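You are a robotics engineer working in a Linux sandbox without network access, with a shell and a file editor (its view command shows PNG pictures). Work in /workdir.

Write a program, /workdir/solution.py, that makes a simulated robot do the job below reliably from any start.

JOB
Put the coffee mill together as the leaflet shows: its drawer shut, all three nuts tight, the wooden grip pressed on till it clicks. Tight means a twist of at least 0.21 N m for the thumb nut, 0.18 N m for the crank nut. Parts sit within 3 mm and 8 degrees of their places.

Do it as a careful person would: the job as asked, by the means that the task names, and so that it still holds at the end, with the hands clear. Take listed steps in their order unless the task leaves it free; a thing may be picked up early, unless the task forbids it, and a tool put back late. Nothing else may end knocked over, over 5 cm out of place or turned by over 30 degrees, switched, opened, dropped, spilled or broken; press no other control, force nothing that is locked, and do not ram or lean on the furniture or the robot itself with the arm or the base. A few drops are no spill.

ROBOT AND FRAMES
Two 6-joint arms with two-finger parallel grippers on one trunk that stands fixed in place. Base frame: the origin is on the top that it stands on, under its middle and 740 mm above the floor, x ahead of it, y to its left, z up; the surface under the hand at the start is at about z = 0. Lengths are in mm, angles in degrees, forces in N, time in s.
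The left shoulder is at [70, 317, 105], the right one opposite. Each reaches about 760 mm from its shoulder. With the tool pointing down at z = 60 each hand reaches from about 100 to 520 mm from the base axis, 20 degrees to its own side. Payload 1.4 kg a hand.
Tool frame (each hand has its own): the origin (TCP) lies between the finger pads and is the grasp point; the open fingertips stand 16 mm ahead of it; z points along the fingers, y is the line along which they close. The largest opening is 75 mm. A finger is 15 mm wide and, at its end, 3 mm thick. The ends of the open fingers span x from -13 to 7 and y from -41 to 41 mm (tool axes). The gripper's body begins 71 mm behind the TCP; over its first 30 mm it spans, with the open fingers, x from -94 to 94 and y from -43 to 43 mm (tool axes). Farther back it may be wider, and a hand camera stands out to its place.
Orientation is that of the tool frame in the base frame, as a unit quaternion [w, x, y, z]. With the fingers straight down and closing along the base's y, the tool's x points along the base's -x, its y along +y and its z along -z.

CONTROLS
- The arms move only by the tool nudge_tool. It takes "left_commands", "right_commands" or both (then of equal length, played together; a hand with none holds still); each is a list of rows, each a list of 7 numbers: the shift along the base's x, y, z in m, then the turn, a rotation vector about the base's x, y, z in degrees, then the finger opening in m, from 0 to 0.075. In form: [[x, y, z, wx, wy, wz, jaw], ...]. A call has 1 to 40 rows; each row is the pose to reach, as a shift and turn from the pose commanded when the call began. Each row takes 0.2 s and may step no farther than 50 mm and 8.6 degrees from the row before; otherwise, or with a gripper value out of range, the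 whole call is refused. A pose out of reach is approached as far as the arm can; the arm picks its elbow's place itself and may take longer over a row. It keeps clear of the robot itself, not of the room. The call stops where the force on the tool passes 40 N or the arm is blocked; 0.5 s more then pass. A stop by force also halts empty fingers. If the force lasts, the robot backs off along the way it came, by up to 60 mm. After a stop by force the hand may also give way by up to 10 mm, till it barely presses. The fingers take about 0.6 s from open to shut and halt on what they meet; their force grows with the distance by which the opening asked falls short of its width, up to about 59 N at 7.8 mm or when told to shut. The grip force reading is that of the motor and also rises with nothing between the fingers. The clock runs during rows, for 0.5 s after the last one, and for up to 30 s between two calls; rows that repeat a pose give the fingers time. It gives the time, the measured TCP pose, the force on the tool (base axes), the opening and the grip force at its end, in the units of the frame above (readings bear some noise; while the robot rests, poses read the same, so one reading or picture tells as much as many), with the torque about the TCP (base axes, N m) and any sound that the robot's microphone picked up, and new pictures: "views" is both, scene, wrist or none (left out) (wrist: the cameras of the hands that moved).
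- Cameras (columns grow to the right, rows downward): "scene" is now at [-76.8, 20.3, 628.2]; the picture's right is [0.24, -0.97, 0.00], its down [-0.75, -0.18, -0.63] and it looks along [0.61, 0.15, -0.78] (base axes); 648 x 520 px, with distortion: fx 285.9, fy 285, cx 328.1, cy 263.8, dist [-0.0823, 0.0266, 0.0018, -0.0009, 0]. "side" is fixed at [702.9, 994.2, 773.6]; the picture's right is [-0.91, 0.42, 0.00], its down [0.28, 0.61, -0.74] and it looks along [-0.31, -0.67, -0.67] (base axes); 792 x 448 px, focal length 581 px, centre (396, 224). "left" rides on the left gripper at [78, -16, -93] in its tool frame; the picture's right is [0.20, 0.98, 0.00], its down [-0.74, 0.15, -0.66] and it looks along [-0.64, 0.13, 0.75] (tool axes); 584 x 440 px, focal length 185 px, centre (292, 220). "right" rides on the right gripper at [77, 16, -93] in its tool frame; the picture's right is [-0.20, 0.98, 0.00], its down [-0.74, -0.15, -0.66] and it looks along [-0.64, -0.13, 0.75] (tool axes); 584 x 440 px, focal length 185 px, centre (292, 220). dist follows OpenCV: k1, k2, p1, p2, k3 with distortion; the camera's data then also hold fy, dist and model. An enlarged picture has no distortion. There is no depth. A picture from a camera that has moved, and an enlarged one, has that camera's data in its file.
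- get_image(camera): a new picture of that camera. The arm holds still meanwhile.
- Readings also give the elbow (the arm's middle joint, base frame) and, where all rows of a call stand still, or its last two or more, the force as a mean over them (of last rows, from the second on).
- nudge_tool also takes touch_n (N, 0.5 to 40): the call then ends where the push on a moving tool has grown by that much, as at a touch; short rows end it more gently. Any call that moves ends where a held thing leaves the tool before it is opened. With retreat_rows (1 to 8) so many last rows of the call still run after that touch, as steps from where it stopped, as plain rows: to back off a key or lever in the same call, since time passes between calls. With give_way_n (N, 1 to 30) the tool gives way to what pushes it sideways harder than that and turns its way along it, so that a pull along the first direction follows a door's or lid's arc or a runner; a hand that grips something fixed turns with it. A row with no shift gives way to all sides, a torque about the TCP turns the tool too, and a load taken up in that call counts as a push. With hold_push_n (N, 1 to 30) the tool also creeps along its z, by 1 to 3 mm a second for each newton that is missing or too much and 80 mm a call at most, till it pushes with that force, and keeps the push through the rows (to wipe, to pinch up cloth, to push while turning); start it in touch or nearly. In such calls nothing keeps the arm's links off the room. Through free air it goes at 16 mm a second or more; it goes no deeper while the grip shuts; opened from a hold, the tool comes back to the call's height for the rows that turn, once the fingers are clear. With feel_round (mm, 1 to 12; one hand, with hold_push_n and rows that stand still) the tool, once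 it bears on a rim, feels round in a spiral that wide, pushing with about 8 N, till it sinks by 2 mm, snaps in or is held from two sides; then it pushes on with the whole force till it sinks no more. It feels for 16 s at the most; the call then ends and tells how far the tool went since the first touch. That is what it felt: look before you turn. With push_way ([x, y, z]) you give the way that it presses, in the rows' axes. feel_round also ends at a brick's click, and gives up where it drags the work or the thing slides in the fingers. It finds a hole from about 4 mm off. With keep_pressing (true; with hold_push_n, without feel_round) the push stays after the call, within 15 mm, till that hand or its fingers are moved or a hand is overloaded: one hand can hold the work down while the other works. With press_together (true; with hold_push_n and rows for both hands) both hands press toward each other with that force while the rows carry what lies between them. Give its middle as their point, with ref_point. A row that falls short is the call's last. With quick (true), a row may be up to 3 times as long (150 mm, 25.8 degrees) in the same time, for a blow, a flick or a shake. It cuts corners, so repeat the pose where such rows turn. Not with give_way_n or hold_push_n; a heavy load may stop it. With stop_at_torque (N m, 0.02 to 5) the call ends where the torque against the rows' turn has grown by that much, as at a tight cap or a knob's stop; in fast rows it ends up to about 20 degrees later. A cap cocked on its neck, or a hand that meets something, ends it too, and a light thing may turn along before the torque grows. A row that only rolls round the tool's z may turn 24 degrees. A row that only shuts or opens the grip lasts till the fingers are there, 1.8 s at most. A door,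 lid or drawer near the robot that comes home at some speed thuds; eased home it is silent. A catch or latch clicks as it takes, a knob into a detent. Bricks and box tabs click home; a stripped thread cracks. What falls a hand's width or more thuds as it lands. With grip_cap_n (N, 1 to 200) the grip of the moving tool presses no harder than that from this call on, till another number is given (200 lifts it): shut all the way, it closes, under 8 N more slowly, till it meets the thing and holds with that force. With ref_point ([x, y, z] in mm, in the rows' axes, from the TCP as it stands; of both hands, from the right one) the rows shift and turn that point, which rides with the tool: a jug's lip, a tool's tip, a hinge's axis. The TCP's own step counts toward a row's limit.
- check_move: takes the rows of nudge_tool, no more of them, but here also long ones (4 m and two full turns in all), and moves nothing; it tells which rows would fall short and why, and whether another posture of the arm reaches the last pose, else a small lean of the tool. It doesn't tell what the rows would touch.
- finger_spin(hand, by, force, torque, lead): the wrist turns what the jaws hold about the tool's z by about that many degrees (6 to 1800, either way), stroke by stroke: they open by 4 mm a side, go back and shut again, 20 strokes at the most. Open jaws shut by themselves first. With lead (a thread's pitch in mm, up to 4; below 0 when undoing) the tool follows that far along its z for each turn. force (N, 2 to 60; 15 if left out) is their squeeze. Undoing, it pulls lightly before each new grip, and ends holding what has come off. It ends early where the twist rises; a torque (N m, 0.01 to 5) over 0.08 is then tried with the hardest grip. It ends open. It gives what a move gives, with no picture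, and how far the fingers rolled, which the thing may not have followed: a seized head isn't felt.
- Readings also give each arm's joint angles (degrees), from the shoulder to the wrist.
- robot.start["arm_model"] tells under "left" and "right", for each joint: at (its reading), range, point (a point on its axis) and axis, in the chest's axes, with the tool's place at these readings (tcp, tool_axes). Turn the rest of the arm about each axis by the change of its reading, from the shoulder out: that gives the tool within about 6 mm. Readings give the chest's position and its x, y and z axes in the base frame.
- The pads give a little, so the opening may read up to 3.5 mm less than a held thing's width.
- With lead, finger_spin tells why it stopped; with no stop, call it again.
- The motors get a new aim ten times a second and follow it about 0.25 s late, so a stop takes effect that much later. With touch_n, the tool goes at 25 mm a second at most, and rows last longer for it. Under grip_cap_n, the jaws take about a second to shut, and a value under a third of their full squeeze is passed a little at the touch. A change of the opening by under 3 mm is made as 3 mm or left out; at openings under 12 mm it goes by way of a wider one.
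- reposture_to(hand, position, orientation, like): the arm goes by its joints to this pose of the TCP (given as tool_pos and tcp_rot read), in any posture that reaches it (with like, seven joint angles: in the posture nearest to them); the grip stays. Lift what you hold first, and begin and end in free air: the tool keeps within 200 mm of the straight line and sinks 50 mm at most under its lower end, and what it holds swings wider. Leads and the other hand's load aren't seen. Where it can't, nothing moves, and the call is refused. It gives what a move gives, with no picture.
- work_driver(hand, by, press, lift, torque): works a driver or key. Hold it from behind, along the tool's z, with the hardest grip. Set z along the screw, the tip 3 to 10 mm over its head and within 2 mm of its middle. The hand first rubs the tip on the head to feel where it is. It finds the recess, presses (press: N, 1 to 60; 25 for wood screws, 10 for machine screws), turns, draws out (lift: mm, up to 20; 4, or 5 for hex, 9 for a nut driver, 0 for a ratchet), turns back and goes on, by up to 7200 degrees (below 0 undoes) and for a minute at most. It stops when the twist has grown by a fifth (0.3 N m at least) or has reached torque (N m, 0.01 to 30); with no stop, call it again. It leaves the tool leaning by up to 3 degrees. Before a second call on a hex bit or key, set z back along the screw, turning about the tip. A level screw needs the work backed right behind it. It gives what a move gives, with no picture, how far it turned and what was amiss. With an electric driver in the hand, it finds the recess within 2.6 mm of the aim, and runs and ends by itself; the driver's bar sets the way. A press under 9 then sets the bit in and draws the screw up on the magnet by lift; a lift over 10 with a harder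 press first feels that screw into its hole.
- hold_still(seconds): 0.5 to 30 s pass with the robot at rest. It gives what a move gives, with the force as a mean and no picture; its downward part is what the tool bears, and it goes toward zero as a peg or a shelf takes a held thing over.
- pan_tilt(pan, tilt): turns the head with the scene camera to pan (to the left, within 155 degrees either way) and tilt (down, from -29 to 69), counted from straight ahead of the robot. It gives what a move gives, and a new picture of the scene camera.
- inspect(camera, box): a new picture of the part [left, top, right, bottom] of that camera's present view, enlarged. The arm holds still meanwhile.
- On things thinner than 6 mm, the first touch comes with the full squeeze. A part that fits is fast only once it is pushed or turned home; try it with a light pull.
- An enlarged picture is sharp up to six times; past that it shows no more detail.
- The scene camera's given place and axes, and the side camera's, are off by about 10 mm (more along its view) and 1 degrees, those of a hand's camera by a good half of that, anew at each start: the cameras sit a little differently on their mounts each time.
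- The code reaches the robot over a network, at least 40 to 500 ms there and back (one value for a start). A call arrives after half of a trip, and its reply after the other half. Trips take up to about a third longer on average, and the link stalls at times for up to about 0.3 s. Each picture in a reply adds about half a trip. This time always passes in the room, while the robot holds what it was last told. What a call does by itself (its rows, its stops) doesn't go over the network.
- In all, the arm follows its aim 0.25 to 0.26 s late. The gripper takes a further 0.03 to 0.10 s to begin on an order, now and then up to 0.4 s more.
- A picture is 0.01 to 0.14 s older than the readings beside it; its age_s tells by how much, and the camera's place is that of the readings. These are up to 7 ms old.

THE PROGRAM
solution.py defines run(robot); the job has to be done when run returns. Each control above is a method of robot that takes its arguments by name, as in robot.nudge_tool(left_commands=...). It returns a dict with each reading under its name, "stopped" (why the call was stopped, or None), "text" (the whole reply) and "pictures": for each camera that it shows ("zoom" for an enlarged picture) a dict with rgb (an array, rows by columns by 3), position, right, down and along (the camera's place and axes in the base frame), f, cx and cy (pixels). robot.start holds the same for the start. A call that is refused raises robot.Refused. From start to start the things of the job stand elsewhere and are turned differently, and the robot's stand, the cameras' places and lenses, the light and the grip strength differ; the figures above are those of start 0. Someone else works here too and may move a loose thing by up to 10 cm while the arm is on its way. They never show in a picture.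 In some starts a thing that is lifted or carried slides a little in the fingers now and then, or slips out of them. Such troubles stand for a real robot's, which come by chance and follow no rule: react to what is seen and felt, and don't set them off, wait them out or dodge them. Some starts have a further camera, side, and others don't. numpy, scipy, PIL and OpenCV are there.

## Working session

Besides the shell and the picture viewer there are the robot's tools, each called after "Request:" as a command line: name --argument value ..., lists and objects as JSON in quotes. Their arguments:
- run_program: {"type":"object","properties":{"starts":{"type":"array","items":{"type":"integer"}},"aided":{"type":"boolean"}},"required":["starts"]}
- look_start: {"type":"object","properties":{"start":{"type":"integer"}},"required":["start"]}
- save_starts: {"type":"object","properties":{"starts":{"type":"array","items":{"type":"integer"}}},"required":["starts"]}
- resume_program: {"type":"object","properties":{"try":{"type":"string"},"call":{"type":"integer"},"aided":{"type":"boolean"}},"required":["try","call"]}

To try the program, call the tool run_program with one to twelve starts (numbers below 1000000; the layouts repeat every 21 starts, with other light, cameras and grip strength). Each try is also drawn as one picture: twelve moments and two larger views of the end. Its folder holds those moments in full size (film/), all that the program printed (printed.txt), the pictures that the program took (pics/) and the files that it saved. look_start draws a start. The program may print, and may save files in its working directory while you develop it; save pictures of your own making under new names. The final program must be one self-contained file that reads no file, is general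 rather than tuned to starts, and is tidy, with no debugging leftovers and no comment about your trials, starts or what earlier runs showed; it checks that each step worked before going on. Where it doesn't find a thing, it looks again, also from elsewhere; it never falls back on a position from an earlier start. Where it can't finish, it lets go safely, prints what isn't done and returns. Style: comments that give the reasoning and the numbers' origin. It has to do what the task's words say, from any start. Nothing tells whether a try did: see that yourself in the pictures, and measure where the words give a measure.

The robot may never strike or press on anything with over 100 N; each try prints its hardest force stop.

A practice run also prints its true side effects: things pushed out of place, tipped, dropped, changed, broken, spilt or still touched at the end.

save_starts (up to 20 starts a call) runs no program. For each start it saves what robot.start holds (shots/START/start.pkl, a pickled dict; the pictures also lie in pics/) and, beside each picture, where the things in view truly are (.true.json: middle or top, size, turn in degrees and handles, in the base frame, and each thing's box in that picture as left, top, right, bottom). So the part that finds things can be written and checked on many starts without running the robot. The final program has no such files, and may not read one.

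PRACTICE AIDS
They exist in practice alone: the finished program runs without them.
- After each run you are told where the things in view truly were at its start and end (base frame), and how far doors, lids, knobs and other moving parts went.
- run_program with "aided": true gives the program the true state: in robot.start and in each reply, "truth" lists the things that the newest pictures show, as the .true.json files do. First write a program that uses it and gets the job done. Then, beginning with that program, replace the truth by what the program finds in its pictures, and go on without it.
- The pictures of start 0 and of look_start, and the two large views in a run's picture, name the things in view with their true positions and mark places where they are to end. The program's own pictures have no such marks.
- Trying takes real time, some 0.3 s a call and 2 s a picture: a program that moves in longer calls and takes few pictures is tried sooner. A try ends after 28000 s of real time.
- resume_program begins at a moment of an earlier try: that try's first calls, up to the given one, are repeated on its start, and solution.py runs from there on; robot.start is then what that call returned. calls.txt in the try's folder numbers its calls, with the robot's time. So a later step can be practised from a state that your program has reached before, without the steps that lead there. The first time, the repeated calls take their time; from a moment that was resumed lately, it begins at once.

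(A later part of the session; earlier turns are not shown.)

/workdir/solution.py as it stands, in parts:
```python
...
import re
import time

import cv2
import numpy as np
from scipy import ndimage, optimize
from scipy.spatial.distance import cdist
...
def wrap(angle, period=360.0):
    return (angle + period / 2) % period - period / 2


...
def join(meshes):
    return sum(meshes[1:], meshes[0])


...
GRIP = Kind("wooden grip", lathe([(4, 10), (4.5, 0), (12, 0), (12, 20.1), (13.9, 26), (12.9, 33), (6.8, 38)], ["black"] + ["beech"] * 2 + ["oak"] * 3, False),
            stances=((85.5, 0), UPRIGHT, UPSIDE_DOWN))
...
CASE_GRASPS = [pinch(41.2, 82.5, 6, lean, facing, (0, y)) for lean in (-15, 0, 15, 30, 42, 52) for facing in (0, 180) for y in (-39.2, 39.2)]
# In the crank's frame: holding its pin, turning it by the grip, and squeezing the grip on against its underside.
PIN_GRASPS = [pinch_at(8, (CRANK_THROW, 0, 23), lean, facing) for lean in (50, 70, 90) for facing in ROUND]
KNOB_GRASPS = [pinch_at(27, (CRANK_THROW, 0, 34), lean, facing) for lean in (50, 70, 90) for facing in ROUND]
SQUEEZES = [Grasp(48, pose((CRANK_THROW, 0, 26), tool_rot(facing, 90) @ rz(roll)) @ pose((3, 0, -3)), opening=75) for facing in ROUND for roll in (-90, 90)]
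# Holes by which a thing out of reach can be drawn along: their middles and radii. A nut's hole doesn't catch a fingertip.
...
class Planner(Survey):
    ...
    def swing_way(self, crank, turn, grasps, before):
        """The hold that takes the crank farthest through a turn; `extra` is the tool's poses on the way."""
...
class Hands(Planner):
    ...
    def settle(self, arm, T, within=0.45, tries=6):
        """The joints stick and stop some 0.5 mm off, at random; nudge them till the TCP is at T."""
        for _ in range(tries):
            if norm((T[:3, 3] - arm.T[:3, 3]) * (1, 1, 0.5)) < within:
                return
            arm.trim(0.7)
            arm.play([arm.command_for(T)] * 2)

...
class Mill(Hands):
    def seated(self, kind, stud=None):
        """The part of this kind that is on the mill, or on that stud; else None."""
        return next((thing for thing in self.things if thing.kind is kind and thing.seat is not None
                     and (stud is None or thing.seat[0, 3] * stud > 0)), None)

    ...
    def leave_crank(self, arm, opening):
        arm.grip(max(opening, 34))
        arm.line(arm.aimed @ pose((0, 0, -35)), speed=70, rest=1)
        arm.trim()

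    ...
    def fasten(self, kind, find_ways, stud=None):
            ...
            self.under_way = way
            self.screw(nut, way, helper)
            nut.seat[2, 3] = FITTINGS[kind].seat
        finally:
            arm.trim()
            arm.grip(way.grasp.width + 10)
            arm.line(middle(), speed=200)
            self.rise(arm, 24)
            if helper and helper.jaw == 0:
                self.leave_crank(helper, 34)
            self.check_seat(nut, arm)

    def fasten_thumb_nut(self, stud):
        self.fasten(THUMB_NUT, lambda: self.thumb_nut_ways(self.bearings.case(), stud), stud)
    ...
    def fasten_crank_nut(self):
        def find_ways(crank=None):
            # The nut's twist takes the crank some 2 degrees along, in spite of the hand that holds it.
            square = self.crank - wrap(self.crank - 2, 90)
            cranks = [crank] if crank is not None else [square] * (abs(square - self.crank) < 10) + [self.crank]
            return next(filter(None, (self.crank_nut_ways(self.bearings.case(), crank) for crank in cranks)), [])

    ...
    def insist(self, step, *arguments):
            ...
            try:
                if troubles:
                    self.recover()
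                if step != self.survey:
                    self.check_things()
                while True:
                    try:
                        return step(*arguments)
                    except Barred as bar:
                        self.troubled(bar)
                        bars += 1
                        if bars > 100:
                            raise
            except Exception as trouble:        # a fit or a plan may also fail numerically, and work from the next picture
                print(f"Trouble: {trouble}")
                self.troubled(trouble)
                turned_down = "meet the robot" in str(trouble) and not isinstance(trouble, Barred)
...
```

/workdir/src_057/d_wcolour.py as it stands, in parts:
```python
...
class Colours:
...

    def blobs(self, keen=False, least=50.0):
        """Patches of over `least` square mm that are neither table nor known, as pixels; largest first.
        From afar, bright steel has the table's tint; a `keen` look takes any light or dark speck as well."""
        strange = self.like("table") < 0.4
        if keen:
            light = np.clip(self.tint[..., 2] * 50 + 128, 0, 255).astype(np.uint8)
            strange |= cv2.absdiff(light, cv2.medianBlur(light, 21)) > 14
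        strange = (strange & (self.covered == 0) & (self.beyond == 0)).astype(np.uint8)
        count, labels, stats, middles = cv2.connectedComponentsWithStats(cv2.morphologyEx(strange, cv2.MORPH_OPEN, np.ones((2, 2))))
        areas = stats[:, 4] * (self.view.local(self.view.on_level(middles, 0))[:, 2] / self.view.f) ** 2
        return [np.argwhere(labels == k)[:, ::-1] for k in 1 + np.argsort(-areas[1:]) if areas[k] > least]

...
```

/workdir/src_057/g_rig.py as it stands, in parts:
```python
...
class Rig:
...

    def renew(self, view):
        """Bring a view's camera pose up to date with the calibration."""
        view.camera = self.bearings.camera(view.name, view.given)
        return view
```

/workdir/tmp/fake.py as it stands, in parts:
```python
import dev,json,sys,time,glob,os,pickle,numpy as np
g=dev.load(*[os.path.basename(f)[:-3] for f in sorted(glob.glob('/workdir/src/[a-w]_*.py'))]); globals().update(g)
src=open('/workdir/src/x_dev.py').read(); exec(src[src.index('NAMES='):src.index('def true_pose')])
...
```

```bash
cd /workdir && for s in 231 238 247 239 237; do echo "== $s"; sed -n '/STEP 17/,/STEP 19/p' runs/057_start$s/log.txt | grep -E "sight_seated.*crank arm|stroke" | cut -c1-175 | awk '/sight_seated/{print; next} {a[++n]=$0} /TIGHT/{ if(!p){print a[1]; print a[n-2]; print a[n-1]; p=1}; print}'; done; grep -n "KNOB_GRASPS" src/*.py | cut -c1-120; sed -n '/def crank_grasp_ways/,/def drawer_ways/p' src/k_plan.py; sed -n 100,142p src/i_survey.py
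```

```text
== 231
      sight_seated v189 #662 crank arm scene 1.0 2.0 2.0 5.0 => fit(0.75 n533 s2.0 [ 0.2  0.7 -0.1  3.9 -0.5 -0.7]) 
      sight_seated v196 #687 crank arm right 1.0 2.0 2.0 5.0 => fit(0.58 n187 s2.1 [-2.4  0.6 -2.3 -0.5  0.6 -1.2]) 
        stroke 0 #693 1149s twist 0.07 gap 26.9 turned 0.28  -49 lag [ 0.8  0.9 -1.4] -0.8 z 199.0 [ 2.6 -0.4  1.6] 
        stroke 22 #743 1286s twist 0.08 gap 26.9 turned 6.34  -49 lag [-1.   1.2 -0.8] -0.8 z 192.9 [ 3.5 -1.3 -0.5] 
        stroke 23 #746 1297s twist 0.22 gap 26.2 turned 6.61  -48 lag [-0.8 -0.8 -0.4] -1.5 z 192.6 [ 5.6 -1.7 -0.1] 
        stroke 24 #749 1303s twist -0.06 gap 26.2 turned 6.64 TIGHT 41 lag [0. 0. 0.] 0.0 z 192.3 [ 8.2 -2.5 -0.5] 
        stroke 25 #752 1309s twist -0.07 gap 26.2 turned 6.68 TIGHT 37 lag [0. 0. 0.] 0.0 z 192.3 [12.6 -3.6 -0.7] 
      sight_seated v199 #761 crank arm scene 1.0 2.0 2.0 5.0 => fit(0.63 n239 s2.5 [  0.1   0.8  -1.3   1.   -0.  -11. ]) 
      sight_seated v207 #778 crank arm left 1.0 2.0 2.0 5.0 => fit(0.81 n494 s1.7 [-1.2 -1.5  1.3 -0.2  0.4  0.2]) 
      sight_seated v208 #789 crank arm right 1.0 2.0 2.0 5.0 => fit(0.62 n410 s1.6 [ 0.2  1.6 -2.2  0.8 -0.3  0.6]) 
== 238
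      sight_seated v157 #611 crank arm scene 1.0 2.0 2.0 5.0 => fit(0.76 n541 s2.3 [ 0.3 -0.5 -0.2  3.6 -2.7 -0.1]) 
      sight_seated v164 #637 crank arm right 1.0 2.0 2.0 5.0 => fit(0.68 n302 s1.3 [-1.2  0.1 -1.  -0.6  1.3 -0.4]) 
        stroke 0 #643 1032s twist 0.09 gap 26.2 turned 0.28  -50 lag [ 0.1  0.9 -1.5] -0.4 z 197.5 [ 1.2 -0.4 -0.7] 
        stroke 22 #692 1160s twist 0.16 gap 27.0 turned 6.34  -49 lag [-0.5  0.3  0.2] -1.2 z 191.4 [ 2.5 -1.9 -1.1] 
        stroke 23 #695 1170s twist 0.25 gap 26.7 turned 6.62  -49 lag [-0.8  0.2  0.1] -1.3 z 191.4 [ 4.5 -3.1 -1.2] 
        stroke 24 #699 1178s twist -0.08 gap 26.2 turned 6.70 TIGHT 20 lag [0. 0. 0.] 0.0 z 191.4 [ 7.2 -4.8 -0.2] 
        stroke 25 #702 1182s twist 0.01 gap 26.5 turned 6.71 TIGHT 46 lag [0. 0. 0.] 0.0 z 191.4 [10.3 -6.4 -0.5] 
      sight_seated v167 #711 crank arm scene 1.0 2.0 2.0 5.0 => fit(0.42 n258 s3.7 [-0.6 -0.9 -0.6  5.7 -2.7 -9. ]) 
      sight_seated v175 #725 crank arm right 1.0 2.0 2.0 5.0 => fit(0.42 n172 s3.9 [-1.  -1.3 -0.7 -6.   4.1 -3.3]) 
      sight_seated v176 #733 crank arm right 1.0 2.0 2.0 5.0 => fit(0.65 n388 s1.2 [-0.5  1.1 -0.5  1.1 -0.9  0.6]) 
      sight_seated v177 #739 crank arm right 1.0 2.0 2.0 5.0 => fit(0.65 n392 s0.7 [ 0.6 -0.7  0.3  0.  -0.1 -0.1]) 
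      sight_seated v178 #751 crank arm right 1.0 2.0 2.0 5.0 => fit(0.57 n384 s1.0 [ 1.2 -0.3 -0.4  0.5 -0.2 -2.3]) 
== 247
      sight_seated v174 #618 crank arm scene 1.0 2.0 2.0 5.0 => fit(0.78 n534 s2.4 [-0.1 -1.2 -0.7  3.6 -2.8  0.4]) 
      sight_seated v181 #641 crank arm right 1.0 2.0 2.0 5.0 => fit(0.75 n311 s1.5 [-1.7 -0.5  0.7 -0.5  1.5 -0.2]) 
        stroke 0 #646 1145s twist 0.09 gap 26.8 turned 0.30  -54 lag [ 0.1 -0.2 -1.6] -0.9 z 198.7 [ 2.7 -0.8 -0.6] 
        stroke 19 #688 1270s twist 0.13 gap 26.4 turned 6.07  -54 lag [0.5 1.6 0. ] -1.0 z 192.9 [ 3.3 -0.6 -0.9] 
        stroke 20 #691 1280s twist 0.17 gap 26.8 turned 6.37  -54 lag [ 0.2  1.2 -0.7] -1.2 z 192.6 [ 3.3 -0.6 -1. ] 
        stroke 21 #694 1290s twist -0.12 gap 26.2 turned 6.61 TIGHT -31 lag [0. 0. 0.] 0.0 z 192.3 [ 6.4 -2.1 -1.3] 
        stroke 22 #698 1300s twist 0.05 gap 26.6 turned 6.70 TIGHT 22 lag [0. 0. 0.] 0.0 z 192.1 [ 9.7 -4.3 -0.4] 
      sight_seated v184 #707 crank arm scene 1.0 2.0 2.0 5.0 => fit(0.67 n228 s2.7 [  0.6   0.6  -0.2   1.2  -3.2 -10.4]) 
      sight_seated v193 #723 crank arm right 1.0 2.0 2.0 5.0 => fit(0.69 n256 s3.2 [-2.4 -3.1  0.8  0.2  4.2 -1.9]) 
      sight_seated v194 #730 crank arm right 1.0 2.0 2.0 5.0 => fit(0.69 n447 s0.8 [ 0.5 -0.9  0.3 -0.1 -0.1 -0.2]) 
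      sight_seated v195 #739 crank arm right 1.0 2.0 2.0 5.0 => fit(0.67 n387 s2.5 [ 2.7 -2.6 -0.7  0.  -0.5 -1.1]) 
== 239
      sight_seated v268 #702 crank arm scene 1.0 2.0 2.0 5.0 => fit(0.73 n475 s2.1 [ 0.6  1.3 -0.1 -3.4  1.5  0.9]) 
      sight_seated v274 #729 crank arm left 1.0 2.0 2.0 5.0 => fit(0.74 n485 s2.0 [ 1.7  1.6  1.   0.9  1.3 -1.7]) 
        stroke 0 #735 1372s twist 0.11 gap 26.3 turned 0.28  -49 lag [-0.7 -0.1 -2.5] -0.9 z 199.5 [-2.3  0.  -4.5] 
        stroke 22 #784 1526s twist 0.19 gap 26.9 turned 6.33  -49 lag [ 1.5 -0.5 -1.5] -1.0 z 193.5 [-1.1 -0.6  0.4] 
        stroke 23 #787 1536s twist 0.30 gap 26.7 turned 6.61  -49 lag [ 1.7 -0.8 -1.5] -1.3 z 193.2 [-1.3 -0.7  0.6] 
        stroke 24 #790 1546s twist -0.10 gap 26.3 turned 6.75 TIGHT -2 lag [0. 0. 0.] 0.0 z 192.9 [-1.8 -0.7  1. ] 
        stroke 25 #793 1552s twist -0.10 gap 26.9 turned 6.76 TIGHT 47 lag [0. 0. 0.] 0.0 z 192.8 [-1.6 -0.4  0.7] 
      sight_seated v277 #802 crank arm scene 1.0 2.0 2.0 5.0 => fit(0.78 n307 s1.4 [ 0.5  2.   0.4 -1.4 -0.  -1.1]) 
      sight_seated v289 #830 crank arm left 1.0 2.0 2.0 5.0 => fit(0.74 n490 s0.8 [ 0.4  0.8 -0.5  0.   0.5  0.3]) 
      sight_seated v290 #841 crank arm right 1.0 2.0 2.0 5.0 => fit(0.62 n214 s1.3 [-1.5  0.1  0.7  0.3  0.5  0.2]) 
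== 237
      sight_seated v176 #679 crank arm scene 1.0 2.0 2.0 5.0 => fit(0.73 n523 s2.4 [ 1.7  0.6  0.7 -4.3 -0.8 -0.1]) 
      sight_seated v183 #707 crank arm left 1.0 2.0 2.0 5.0 => fit(0.74 n394 s3.2 [-4.  -1.3  1.9  0.1  0.2 -1.2]) 
        stroke 0 #713 1254s twist 0.07 gap 26.4 turned 0.30  -55 lag [-1.4  1.5 -1.8] -0.5 z 198.2 [-0.8  0.1  0.4] 
        stroke 19 #754 1378s twist 0.19 gap 27.0 turned 6.07  -54 lag [ 0.6 -0.6 -1.3] -0.8 z 192.5 [ 0.5  1.1 -1.1] 
        stroke 20 #757 1389s twist 0.22 gap 26.4 turned 6.37  -54 lag [-0.1 -0.6 -1.6] -0.9 z 192.2 [-1.   0.5 -1. ] 
        stroke 21 #760 1397s twist -0.02 gap 26.7 turned 6.46 TIGHT 26 lag [0. 0. 0.] 0.0 z 191.9 [-4.3 -0.6 -0.9] 
        stroke 22 #763 1402s twist -0.09 gap 27.0 turned 6.46 TIGHT 53 lag [0. 0. 0.] 0.0 z 191.8 [-6.  -1.3 -0.7] 
      sight_seated v186 #772 crank arm scene 1.0 2.0 2.0 5.0 => fit(0.77 n423 s1.9 [ 0.4  0.6 -1.1 -1.3 -0.4 -8. ]) 
      sight_seated v194 #787 crank arm left 1.0 2.0 2.0 5.0 => fit(0.66 n453 s2.7 [-1.4 -0.   3.2  0.1  1.7  0.1]) 
      sight_seated v195 #795 crank arm left 1.0 2.0 2.0 5.0 => fit(0.67 n452 s0.6 [ 0.4  0.   0.7 -0.   0.1 -0.1]) 
      sight_seated v196 #799 crank arm left 1.0 2.0 2.0 5.0 => fit(0.65 n468 s0.4 [ 0.   0.3  0.5 -0.1 -0.  -0. ]) 
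      sight_seated v197 #810 crank arm left 1.0 2.0 2.0 5.0 => fit(0.61 n142 s1.3 [ 1.1 -0.7  0.3 -0.8 -1.3  3.2]) 
src/j_grasps.py:99:KNOB_GRASPS = [pinch_at(27, (CRANK_THROW, 0, 34), lean, facing) for lean in (50, 70, 90) for facing i
src/m_mill.py:196:            grasps = KNOB_GRASPS if self.seated(GRIP) else PIN_GRASPS
    def crank_grasp_ways(self, C, crank, grasps, before):
        """Ways to come at the crank's pin or grip along the fingers."""
        judge, P = Judge(self, mill=mill_blocks(C, before, crank)), C @ seat_of(CRANK, crank)
        return ranked(judge.rate(side, grasp, P, [P @ grasp.tool, P @ grasp.tool @ pose((0, 0, -40))], max(grasp.opening, 34))
                      for side in SIDES for grasp in grasps)

    def crank_nut_ways(self, C, crank):
        """The spindle would turn along, so the other hand has to hold the crank's pin: that is each way's `helper`."""
        judge, helpers, ways = Judge(self, mill=mill_blocks(C, CRANK_NUT, crank)), self.crank_grasp_ways(C, crank, PIN_GRASPS, CRANK_NUT), []
        for side, grasp in itertools.product(SIDES, GRASPS[CRANK_NUT][4:]):
            around = self.facings(CRANK_NUT, C, side, grasp, judge)
            arcs = [(longest_arc([way if way and least_gap(thinned(way.balls), thinned(helper.balls)) > 22 else None for way in around]), helper)
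                    for helper in helpers if helper.side != side and any(around)]
            for arc, helper in sorted(arcs, key=lambda pair: -3 * len(pair[0]) - pair[1].score)[:2]:
                way = self.stroke_way(CRANK_NUT, C, judge, arc)
                if way:
                    way.helper, way.score = helper, way.score + helper.score / 2
                    ways.append(way)
        return ranked(ways)

    def grip_ways(self, C, crank):
        """The ways to put the grip on its pin; none unless it can be squeezed home there as well."""
        return self.crank_grasp_ways(C, crank, SQUEEZES, None) and self.fitting_ways(GRIP, C, crank=crank)

    def drawer_ways(self, C):
            thing = Thing(kind, T, self)
            slide = 1.5 + kind.radius / 15
            prior = self.bearings.doubt(view, thing.placed, thing.middle) * 0.25 + spread((slide, slide, 0.3), (0.2, 0.2, 6))
            fit = locate(view, kind.mesh, T, prior + rocking(kind, T), thing.middle, self.others_than(near=thing.middle),
                         (0, -6, 6) if kind.radius > 40 or on_its_side(T) else (0,), 3, restarts=6 * (kind is CASE))
            score, shown = colours.agreement(kind.mesh, fit.T)
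            self.note(kind, fit, score, shown)
            if fit.cover > 0.35 and score[0] > 0.4 and shown[0] > 0.35 and fit.cover + score[0] > best:
                self.lay(thing, view, fit)
                best, found = fit.cover + score[0], thing
                # The corner of a half hidden thing can pass for a small one with a merit of up to 1.3.
                thing.faint, thing.tumbled = best < 1.38 or shown[0] < 0.8, toppled and thing.loose
                refuted = any(other.kind is kind and norm(other.middle - thing.middle) < 15 for other in self.refuted)
                if thing.faint and refuted or shown[0] < (0.45 if best > 1.45 else 0.65) or self.off_limits(thing.middle):
                    found = None
                elif thing.tumbled:
                    thing.doubt = max(thing.doubt, 10)      # so that it gets a closer look
        return found

    def find_leaflet(self, colours):
        """It is too like the wall to be told by its colour, so its foot is looked for."""
        view, best, found = colours.view, 1.2, None
        bare = colours.like("table")
        for T in colours.straight_feet(420):
            fit = locate(view, LEAFLET.mesh, T, spread((12, 5, 8), (0.6, 0.6, 2), T), tries=3)
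            # The fit may catch on the printed frame, so it only tells the place along the foot's line.
            T = shifted(T, T[:3, 0] * (T[:3, 0] @ (on_the_table(view, LEAFLET, fit.T, T) - T)[:3, 3]))
            # A strip of table lies before its foot; behind the board none shows.
            front, face = (view.project(apply(T, [(x, y, z) for x in range(-200, 201, 10) for y, z in rows]))
                           for rows in ([(-20, 0)], [(10, 17), (35, 60), (70, 120), (130, 225)]))
            free = view.sample(front, 1 - colours.covered) * view.inside(front)
            score = (view.sample(front, bare) * free).sum() / (free.sum() + 3) - 3 * view.sample(face, bare).mean()
            self.note(LEAFLET, fit, [score], [free.mean()])
            if fit.cover > 0.45 and fit.cover + score > best:
                best, found = fit.cover + score, Thing(LEAFLET, T, self)
        if found:
            self.things.append(found)
            self.cover(colours, found)

    def note(self, *a):
        pass

    def adopt(self, thing):
```

View /workdir/runs/057_start238/film.png

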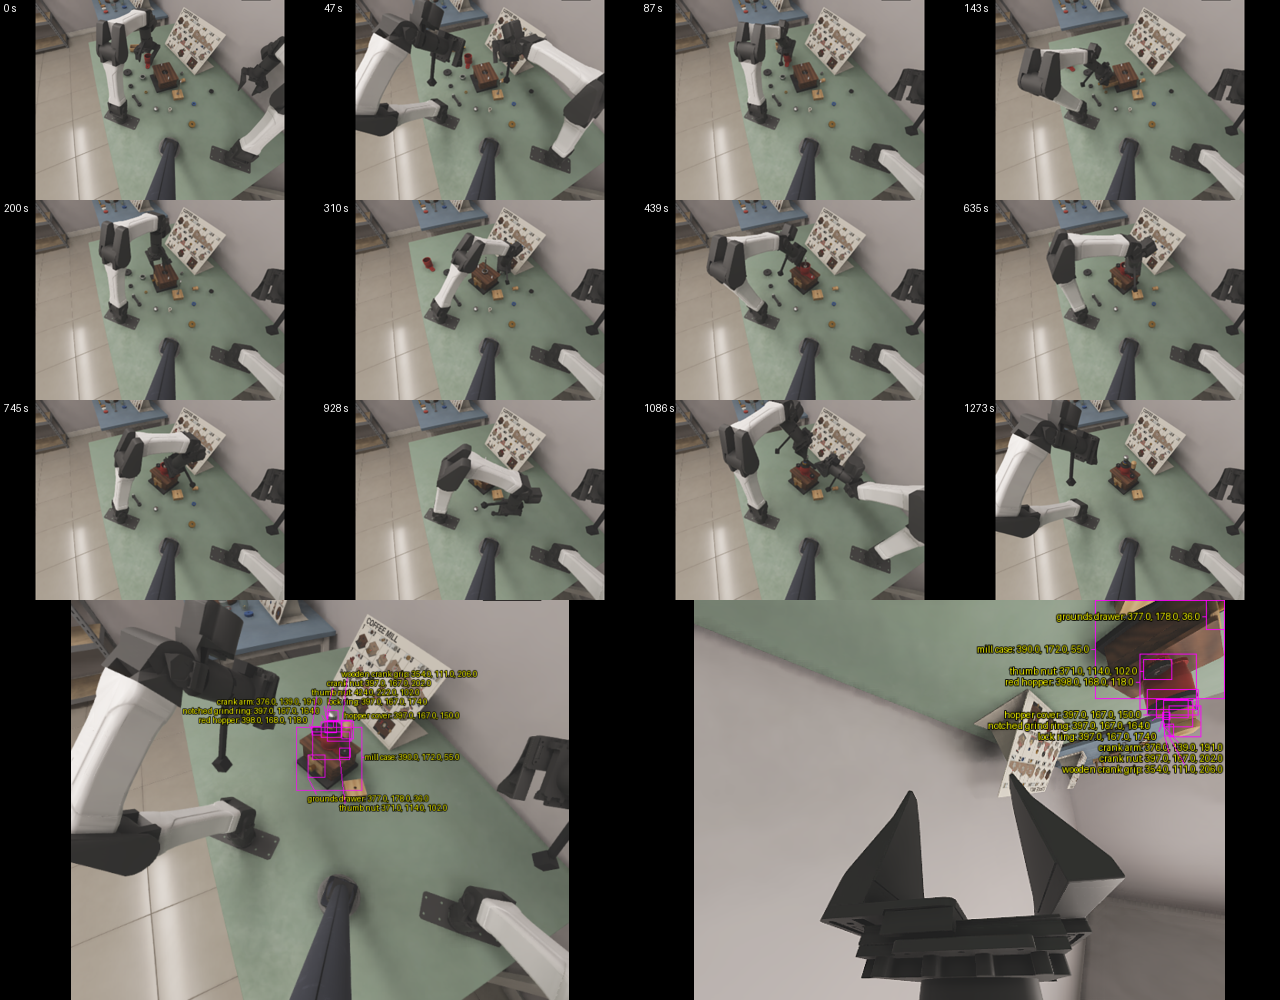

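```bash
cd /workdir && cat > tmp/e58.py <<'EOF'
from tmp.ed import *
sub('m_mill','''            if helper and helper.jaw == 0:
                self.leave_crank(helper, 34)
''','''            if helper and helper.jaw == 0:
                # The nut's twist drags the crank and the soft wrist along, and friction keeps them there.
                self.settle(helper, helper.aimed, 2, 4)
                self.leave_crank(helper, 34)
''')
sub('m_mill','''            # The nut's twist takes the crank some 2 degrees along, in spite of the hand that holds it.
            square = self.crank - wrap(self.crank - 2, 90)
''','''            # The hand that holds the crank also sets it square to the case, with a degree for the joints' lag.
            square = self.crank - wrap(self.crank - 1, 90)
''')
sub('m_mill','''            grasps = KNOB_GRASPS if self.seated(GRIP) else PIN_GRASPS
            way = next(filter(None, (self.swing_way(self.crank, turn, grasps, before)''','''            way = next(filter(None, (self.swing_way(self.crank, turn, PIN_GRASPS, before)''')
cut('j_grasps','KNOB_GRASPS = ','SQUEEZES = ')
sub('j_grasps',"holding its pin, turning it by the grip, and squeezing","holding its pin, and squeezing")
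EOF
PYTHONPATH=. python3 tmp/e58.py
cat > mkfinal.py <<'EOF'
import glob, re
HEAD = '''"""Puts the coffee mill together as its leaflet shows.

The parts are found by their colours and then by fitting models of them to the edges in enlarged
pictures. The same fits calibrate the cameras and the bend of the soft arms as the work goes on.
A planner chooses the arm and the grasp for each part, and first slides the case or moves loose
parts where that is needed. Each part is felt into its place and checked there by sight; the nuts
are turned to a torque, and the wooden grip is squeezed on till it clicks. After any trouble the
program looks again and takes the step anew.

Sizes of the parts and of the robot are measured from pictures or taken from its data sheet;
margins and tolerances follow from the play of the joints and the errors of the cameras.
"""
'''
s = ''.join(open(f).read() for f in sorted(glob.glob('/workdir/src/[a-w]_*.py')))
s = re.sub(r'    def (note|stroked|troubled)\(self[^\n]*\n        pass\n\n', '', s)
s = re.sub(r' +self\.(note|stroked|troubled)\([^\n]*\n', '', s)
s = s.replace('import time\n', '').replace('except Barred as bar:', 'except Barred:')
open('/workdir/solution.py', 'w').write(HEAD + s)
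EOF
python3 mkfinal.py && python3 -m py_compile solution.py && wc solution.py && cat > tmp/unused.py <<'EOF'
import ast,re,collections,builtins,symtable
src=open('/workdir/solution.py').read(); t=ast.parse(src)
uses=collections.Counter()
for n in ast.walk(t):
    if isinstance(n,ast.Name) and isinstance(n.ctx,ast.Load): uses[n.id]+=1
    if isinstance(n,ast.Attribute) and isinstance(n.ctx,ast.Load): uses[n.attr]+=1
defs=set()
for n in ast.walk(t):
    if isinstance(n,(ast.FunctionDef,ast.ClassDef)): defs.add(n.name)
    if isinstance(n,ast.Attribute) and isinstance(n.ctx,ast.Store): defs.add(n.attr)
    if isinstance(n,ast.Name) and isinstance(n.ctx,ast.Store): defs.add(n.id)
    if isinstance(n,ast.alias): defs.add((n.asname or n.name).split('.')[0])
print('unused:',sorted(d for d in defs if not uses[d] and not d.startswith('__')))
top=symtable.symtable(src,'s','exec'); g={s.get_name() for s in top.get_symbols() if s.is_assigned() or s.is_imported() or s.is_namespace()}
def walk(tb):
    for s in tb.get_symbols():
        if s.is_global() and s.is_referenced() and s.get_name() not in g and not hasattr(builtins,s.get_name()): print('UNDEFINED',tb.get_name(),s.get_name())
    for c in tb.get_children(): walk(c)
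walk(top)
for f in ast.walk(t):
    if isinstance(f,ast.FunctionDef):
        loads={n.id for n in ast.walk(f) if isinstance(n,ast.Name) and isinstance(n.ctx,ast.Load)}
        st={n.id for n in ast.walk(f) if isinstance(n,ast.Name) and isinstance(n.ctx,ast.Store)}|{a.arg for a in f.args.args}
        u=st-loads-{'_','self'}
        if u: print('local unused',f.name,u)
selfattrs={n.attr for n in ast.walk(t) if isinstance(n,ast.Attribute) and isinstance(n.value,ast.Name) and n.value.id=='self' and isinstance(n.ctx,ast.Load)}
print('self attrs never defined:',selfattrs-defs)
EOF
python3 tmp/unused.py; grep -n -i -E "\bstart [0-9]|trial|earlier run|practice|debug|todo|open\(|pickle|truth|layout" solution.py | head; grep -n "print(" solution.py
```

```text
  3621  24909 197485 solution.py
unused: ['_', 'optimize', 'renew']
local unused blobs {'count'}
self attrs never defined: set()
3569:                print(f"Trouble: {trouble}")
3609:                print(f"The {arm.side} hand couldn't be cleared: {trouble}")
3618:            print("Done:", steps.pop(0)[0])
3620:        print("Not done:", "; ".join(step[0] for step in steps))
```

```bash
cd /workdir && cat tmp/fake.py | head -20; grep -h -o "#.*" solution.py | grep -v -- "-----" | cut -c1-170 | head -175
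```

```text
import dev,json,sys,time,glob,os,pickle,numpy as np
g=dev.load(*[os.path.basename(f)[:-3] for f in sorted(glob.glob('/workdir/src/[a-w]_*.py'))]); globals().update(g)
src=open('/workdir/src/x_dev.py').read(); exec(src[src.index('NAMES='):src.index('def true_pose')])
L=json.load(open('/workdir/layouts.json'))
# Poses. A pose is a 4 x 4 matrix; lengths are in mm and angles in degrees throughout.
# Arm kinematics. The link lengths and ranges are those of robot.start["arm_model"].
# Joints, alike for both arms: azimuth, shoulder, elbow, wrist pitch, wrist yaw, roll.
# the TCP, from where the wrist's yaw and roll axes cross
# The elbow is straight at FOREARM_BEND. It is kept 15 degrees short of that, which leaves 4 mm
# of reach for corrections. The rest stay 4 degrees inside their stops.
# Meshes, for drawing a thing's edges into a picture and for telling what hides what.
# two ends, two faces
# A bend of over 28 degrees, or a change of paint, shows as a line from any side.
# The corners stand out by as much as the sides fall short, so the mean radius is true.
# The mill's parts. Sizes were measured by fitting these meshes to enlarged pictures.
# A part's frame lies at the bottom of its bore, z up. For keeping clear of it, a part is a
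# few upright blocks: (x, y, half length, half width, rounding, bottom, top).
# Its main paint, and the area that this shows from above and a little aside.
# The hand, in the tool frame. A finger is a plate that widens and thickens toward its root.
# Its sections were fitted to the hand camera's pictures: z; the front edge's x at the inner and
# outer face; the back edge's x; how far the inner face stands back; the thickness.
# of the shut fingers
# Pictures, and fitting a mesh to the edges in them.
# meshes in the camera's own frame, such as the fingers
# where the arms may show
# The root lifts the faint edges between dark faces; the blur takes the grain out.
# remap wants a picture of places, with sides under 32768.
# a wide search heeds bold edges only
# Neighbouring points err alike, so all of them together count as 60 of 0.5 px each.
# What a shift can't mend: how far the outline may still be warped, in pixels.
# The outline is tried nearer and farther too, along the way it warps most.
# Two starts that end at one well covered place are enough.
# The outline's middle stays where it was found; only its warp changes.
# Colour. Light and colour cast differ from camera to camera, so a pixel's tint (log red/green,
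# log blue/green, log green) is counted from the table's. Each paint is the box of tints that
# its faces were measured to have.
# The table is brighter in some places than in others.
# The perspective changes over a large blob, so the mesh is drawn again where it did best.
# Along a line, its edge counts for it, bare table against it, and what is covered neither way.
# Calibration. The readings come from the motors, and the cameras sit a little off their
# given places. One Kalman filter learns all of that from pictures of the case and fingers.
# The spreads are those that the robot's description gives. The sag (degrees per N m)
# shows in the wrist's small motors; 0.45 was measured on its pitch.
# A long step isn't linear, so it is taken again from where it led.
# Keeping clear. The arm is a heap of balls (x, y, z, radius); everything else is blocks.
# where they are among a whole arm's balls
# The rack housing and the motor behind it, each with 3 mm to spare.
# What is always there: the head's pole, and the arms' columns and foot plates.
# The controller keeps the hand 18.5 mm from these; they are fitted to its answers, within some 4 mm.
# A motor, 62 mm thick, stands out by 102 mm from the back of the wrist.
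# A bracket fills the corner between the elbow and the forearm.
# the wall and the like, which the upper arm can't reach
# joint angles that the controller has turned down
# With the wrist over its own column, the controller no longer knows which way to swing.
# The controller itself keeps the arm off the robot, so a third of the margin does there.
# It wants up to 45 mm between the arms, and the usual margin of 18 then leaves 55.
# the body's balls have room to spare
# The ends may lie close to things, so each first rises to where the margin holds.
# Halfway and higher is tried first; later the guesses stray ever farther.
# An arm that is hemmed in has to feel its way out from where its tree has got to.
# The hand never points within 40 degrees of straight up, nor swings round behind the robot.
# The hand cuts corners by some 10 mm, so these points keep that much more clear.
# Fingers that straddle something gain nothing till they are past it.
# The robot. Callers give and get true poses; the calibration turns them into readings.
# read joints and pose, commanded pose
# read opening; whether the elbow is bent the wrong way
# commanded opening
# the thing, its pose in the tool frame, how it was taken
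# joint angles at which the controller stopped a travel
# Both readings of the orientation are rounded, so their mean is better than either.
# Fingers that have just let go may still straddle something, so they narrow only 200 mm on, or at the end.
# From a straight arm the controller may bend the elbow either way, which shows after some 10 mm.
# sharp up to six times
# The bench: where the things are, and looking at them with the hand cameras.
# its pose in the case's frame; the arm that holds it
# how far a nut has been screwed on
# how far off its place on the table may be
# whether it was made out only poorly, or in part
# whether it is being looked for elsewhere, too
# whether it may have come to rest in any of its stances
# Tipped over, it takes up the box that holds it.
# (side, tool pose, cost) of ways that were barred or went wrong
# how much better the case has fitted than its mirror image
# Only the plinth, the label and the drawer's opening tell its front from its back.
# Far from the case, a hand may be up to 5 mm higher or lower than the calibration has it.
# Failing that, its colours show where to begin.
# Standing up, the spindle is too thin to show a colour.
# Finding the things.
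# the table's outline, as far as it has been seen
# faint finds that a closer look didn't bear out
# till it has been drawn out, the spindle is found by its block
# The leaflet may stand 7 degrees askew, so the table's far edge is heeded too. That is traced to within 20 mm.
# While the other arm has a thing in hand, this one stays where it is if it may.
# The corner of a half hidden thing can pass for a small one with a merit of up to 1.3.
# so that it gets a closer look
# The fit may catch on the printed frame, so it only tells the place along the foot's line.
# A strip of table lies before its foot; behind the board none shows.
# It may have slipped straight back into its hole.
# What touches the picture's edge gets a picture of its own.
# Swung round by over 105 degrees, the arm is soon stopped by the pole.
# The first fit starts from farthest off. Caught on the wrong edges, it covers up to half
# of the outline and spoils all later ones; so it has to be good, and to be borne out.
# The parts were laid out around the case, so the cells near it are the likeliest.
# A blob that wasn't recognised stays worth another look.
# An arm hides other things from the scene camera when it is out than when it is parked.
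# The scene camera's place is better known now, so what it saw is looked at anew.
# How each part can be gripped, and how it goes on.
# for a part that has fallen over: the pose in which it is set down again
# The pad's middle line runs 19 degrees off the tool's z, and the tip is 11 mm wide.
# Above the spindle the arm needs a lean of 35 or more. Past 48 the camera meets the table,
# unless the fingertips stay higher. Much lean also reaches farthest; leaning back reaches nearest.
# Should it come to lie on the table, the hand has to lean back to get it upright into the case.
# The grip lies on its side, so the lean on the mill is that on the table and 85 more.
# The drawer goes in held across its box or, less firmly, by its front: 7.5 mm thick, and 11.3 below the box's rim.
# Grasps that only serve to put a part elsewhere: the drawer by whichever end is in reach, the grip by its ends.
# Where a part that has fallen over is pinched to right it, and its width there. The hopper and the crank have one for each stance.
# It is shut by the knob: pinched, or else pushed with the side of the shut fingers.
# The case can't be lifted. It is slid, pinched between the burr's recess and the top's edge.
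# In the crank's frame: holding its pin, and squeezing the grip on against its underside.
# Holes by which a thing out of reach can be drawn along: their middles and radii. A nut's hole doesn't catch a fingertip.
# Let go, it tips the way in which its middle sinks; 9 degrees are kept to spare.
# The first three rings slide the last of their way, since the hand can't follow them down the spindle.
# Planning: which arm, which grasp, from which side; and what has to make way first.
# The fingers have to come close; only the rest of the arm earns by its clearance.
# the groove behind its foot
# Its outline with the drawer's knob, as balls that stand 12 mm out for the slide's wandering.
# A stud behind the hopper is hard to get at, so they should stand side by side as the arm sees them.
# The farther hand has to reach the crank, which is hard if that points outward.
# The pin turns between the pads, so the hand needn't turn all the way with the crank.
# Taking, moving and putting down.
# Friction alone leaves it up to 8 mm off, but then each nudge helps.
# Near full stretch, the elbow sinks by several times what the goal has moved outward.
# Closing, the pads have centred it between them.
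# The camera may be 3 mm off in height, so a fingertip that is over the thing goes on down till it is held up.
# The holds that leave it least tipped come first; a few of each arm's are enough to choose from.
# Where one move can't do it, any other place and turn gives the next move a new chance.
# Putting it down and taking it anew is worth 12 points of a way's score.
# Putting the mill together. Each step may be begun again after any trouble.
# Over 0.55 N m a thumb nut would turn the case. The crank nut takes up to 0.25 just to level the crank.
# The pads leave less doubt across the fingers than along them.
# Coming from above, the joints have taken up their play before the last step.
# Each dab drags the freely turning crank along by a millimetre or so.
# A ring that binds in the fingers' hold runs down once it is let go; lifting it would pull the spindle out.
# The grip only has to stay on its pin, since it is pressed home later.
# It may sit otherwise in the fingers than it seems to. As no way has this grasp, it is put down and taken anew.
# A nut rests where its thread begins, and the grip where it begins to bind.
# The hand sinks with the thread, and bears down by up to 0.7 mm more so that the thread takes.
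# A stop comes 0.25 s late, in which the torque grows by 0.016 N m a degree; so these strokes are slow.
# It is tight when a fresh grip can't take it any farther either.
# Where the nut has drawn the hand, there its axis lies.
# The nut levels the crank, which lifts its pin; the other hand goes along.
# The nut's twist drags the crank and the soft wrist along, and friction keeps them there.
# A way suits only with 15 degrees to spare, since the swing isn't exact.
# The hand that holds the crank also sets it square to the case, with a degree for the joints' lag.
# It may hang a little askew in the fingers, so the ledge is felt for.
# The opening leaves 2.8 mm on either side, and 4.6 above.
# More than half out, it tips over the plinth's edge till its back end meets the opening's top.
# Shut fingers come down 5 mm before the knob.
# It is lifted level first. 3 mm past its place takes up the joints' friction and doesn't yet move the case.
# A hard grip would wedge it in its opening, and push the case away.
# Unseen, it counts as shut only if it was nearly so before this push.
# round parts roll on for some seconds
# a fit or a plan may also fail numerically, and work from the next picture
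# A slide isn't exact, so it aims at something to spare. The leaflet has the crank over the right-hand thumb nut.
```

```bash
cd /workdir && grep -n "def blobs" -A8 src/d_wcolour.py | grep -n count; cat > tmp/e59.py <<'EOF'
from tmp.ed import *
import re
sub('a_geom','from scipy import ndimage, optimize','from scipy import ndimage')
cut('g_rig','''
    def renew(self''',None)
p='/workdir/src/d_wcolour.py'; s=open(p).read(); i=s.index('def blobs'); s=s[:i]+s[i:].replace('count,','_,',1); open(p,'w').write(s)
EOF
PYTHONPATH=. python3 tmp/e59.py; sed -i 's/taken from its data sheet/taken from its description/' mkfinal.py; python3 mkfinal.py && python3 -m py_compile solution.py && python3 tmp/unused.py; grep -n "def blobs" -A8 solution.py; tail -5 src/g_rig.py; timeout 100 ./simall 17 12; sed -n '/def insist/,/def steps/p' solution.py; (cd /tmp && python3 -c "
import runpy; g=runpy.run_path('/workdir/solution.py'); print(g['run'])"); rm -rf src_058; cp -r src src_058; cp solution.py final_058.py
```

```text
9:84-        count, labels, stats, middles = cv2.connectedComponentsWithStats(cv2.morphologyEx(strange, cv2.MORPH_OPEN, np.ones((2, 2))))
unused: ['_']
self attrs never defined: set()
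833:    def blobs(self, keen=False, least=50.0):
834-        """Patches of over `least` square mm that are neither table nor known, as pixels; largest first.
835-        From afar, bright steel has the table's tint; a `keen` look takes any light or dark speck as well."""
836-        strange = self.like("table") < 0.4
837-        if keen:
838-            light = np.clip(self.tint[..., 2] * 50 + 128, 0, 255).astype(np.uint8)
839-            strange |= cv2.absdiff(light, cv2.medianBlur(light, 21)) > 14
840-        strange = (strange & (self.covered == 0) & (self.beyond == 0)).astype(np.uint8)
841-        _, labels, stats, middles = cv2.connectedComponentsWithStats(cv2.morphologyEx(strange, cv2.MORPH_OPEN, np.ones((2, 2))))
        view = View(picture, self.bearings.camera(name, given))
        view.name, view.given = name, given
        if name != "scene":
            view.hiders = [finger_mesh(self.arms[name].gap).at(inv(self.bearings.mount(name)))]
        return view
12 OK sim 1158 cpu 31 {'PUT DOWN': 1, 'SLIDE': 1}
17 OK sim 1095 cpu 30 {'PUT DOWN': 1}
    def insist(self, step, *arguments):
        """Try a step up to ten times; a move that the controller turned down counts a third.
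        A way that went wrong is liked less after that."""
        troubles = bars = 0
        for arm in self.arms.values():
            arm.barred = []
        while True:
            self.under_way = None
            try:
                if troubles:
                    self.recover()
                if step != self.survey:
                    self.check_things()
                while True:
                    try:
                        return step(*arguments)
                    except Barred:
                        bars += 1
                        if bars > 100:
                            raise
            except Exception as trouble:        # a fit or a plan may also fail numerically, and work from the next picture
                print(f"Trouble: {trouble}")
                turned_down = "meet the robot" in str(trouble) and not isinstance(trouble, Barred)
                troubles += 1 / 3 if turned_down else 1
                if troubles >= 10:
                    raise
                if self.under_way:
                    self.shunned.append((self.under_way.side, self.under_way.tool, math.inf if self.under_way.tight and turned_down else 6))

    def steps(self):
<function run at 0x7f5f05efd580>
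```

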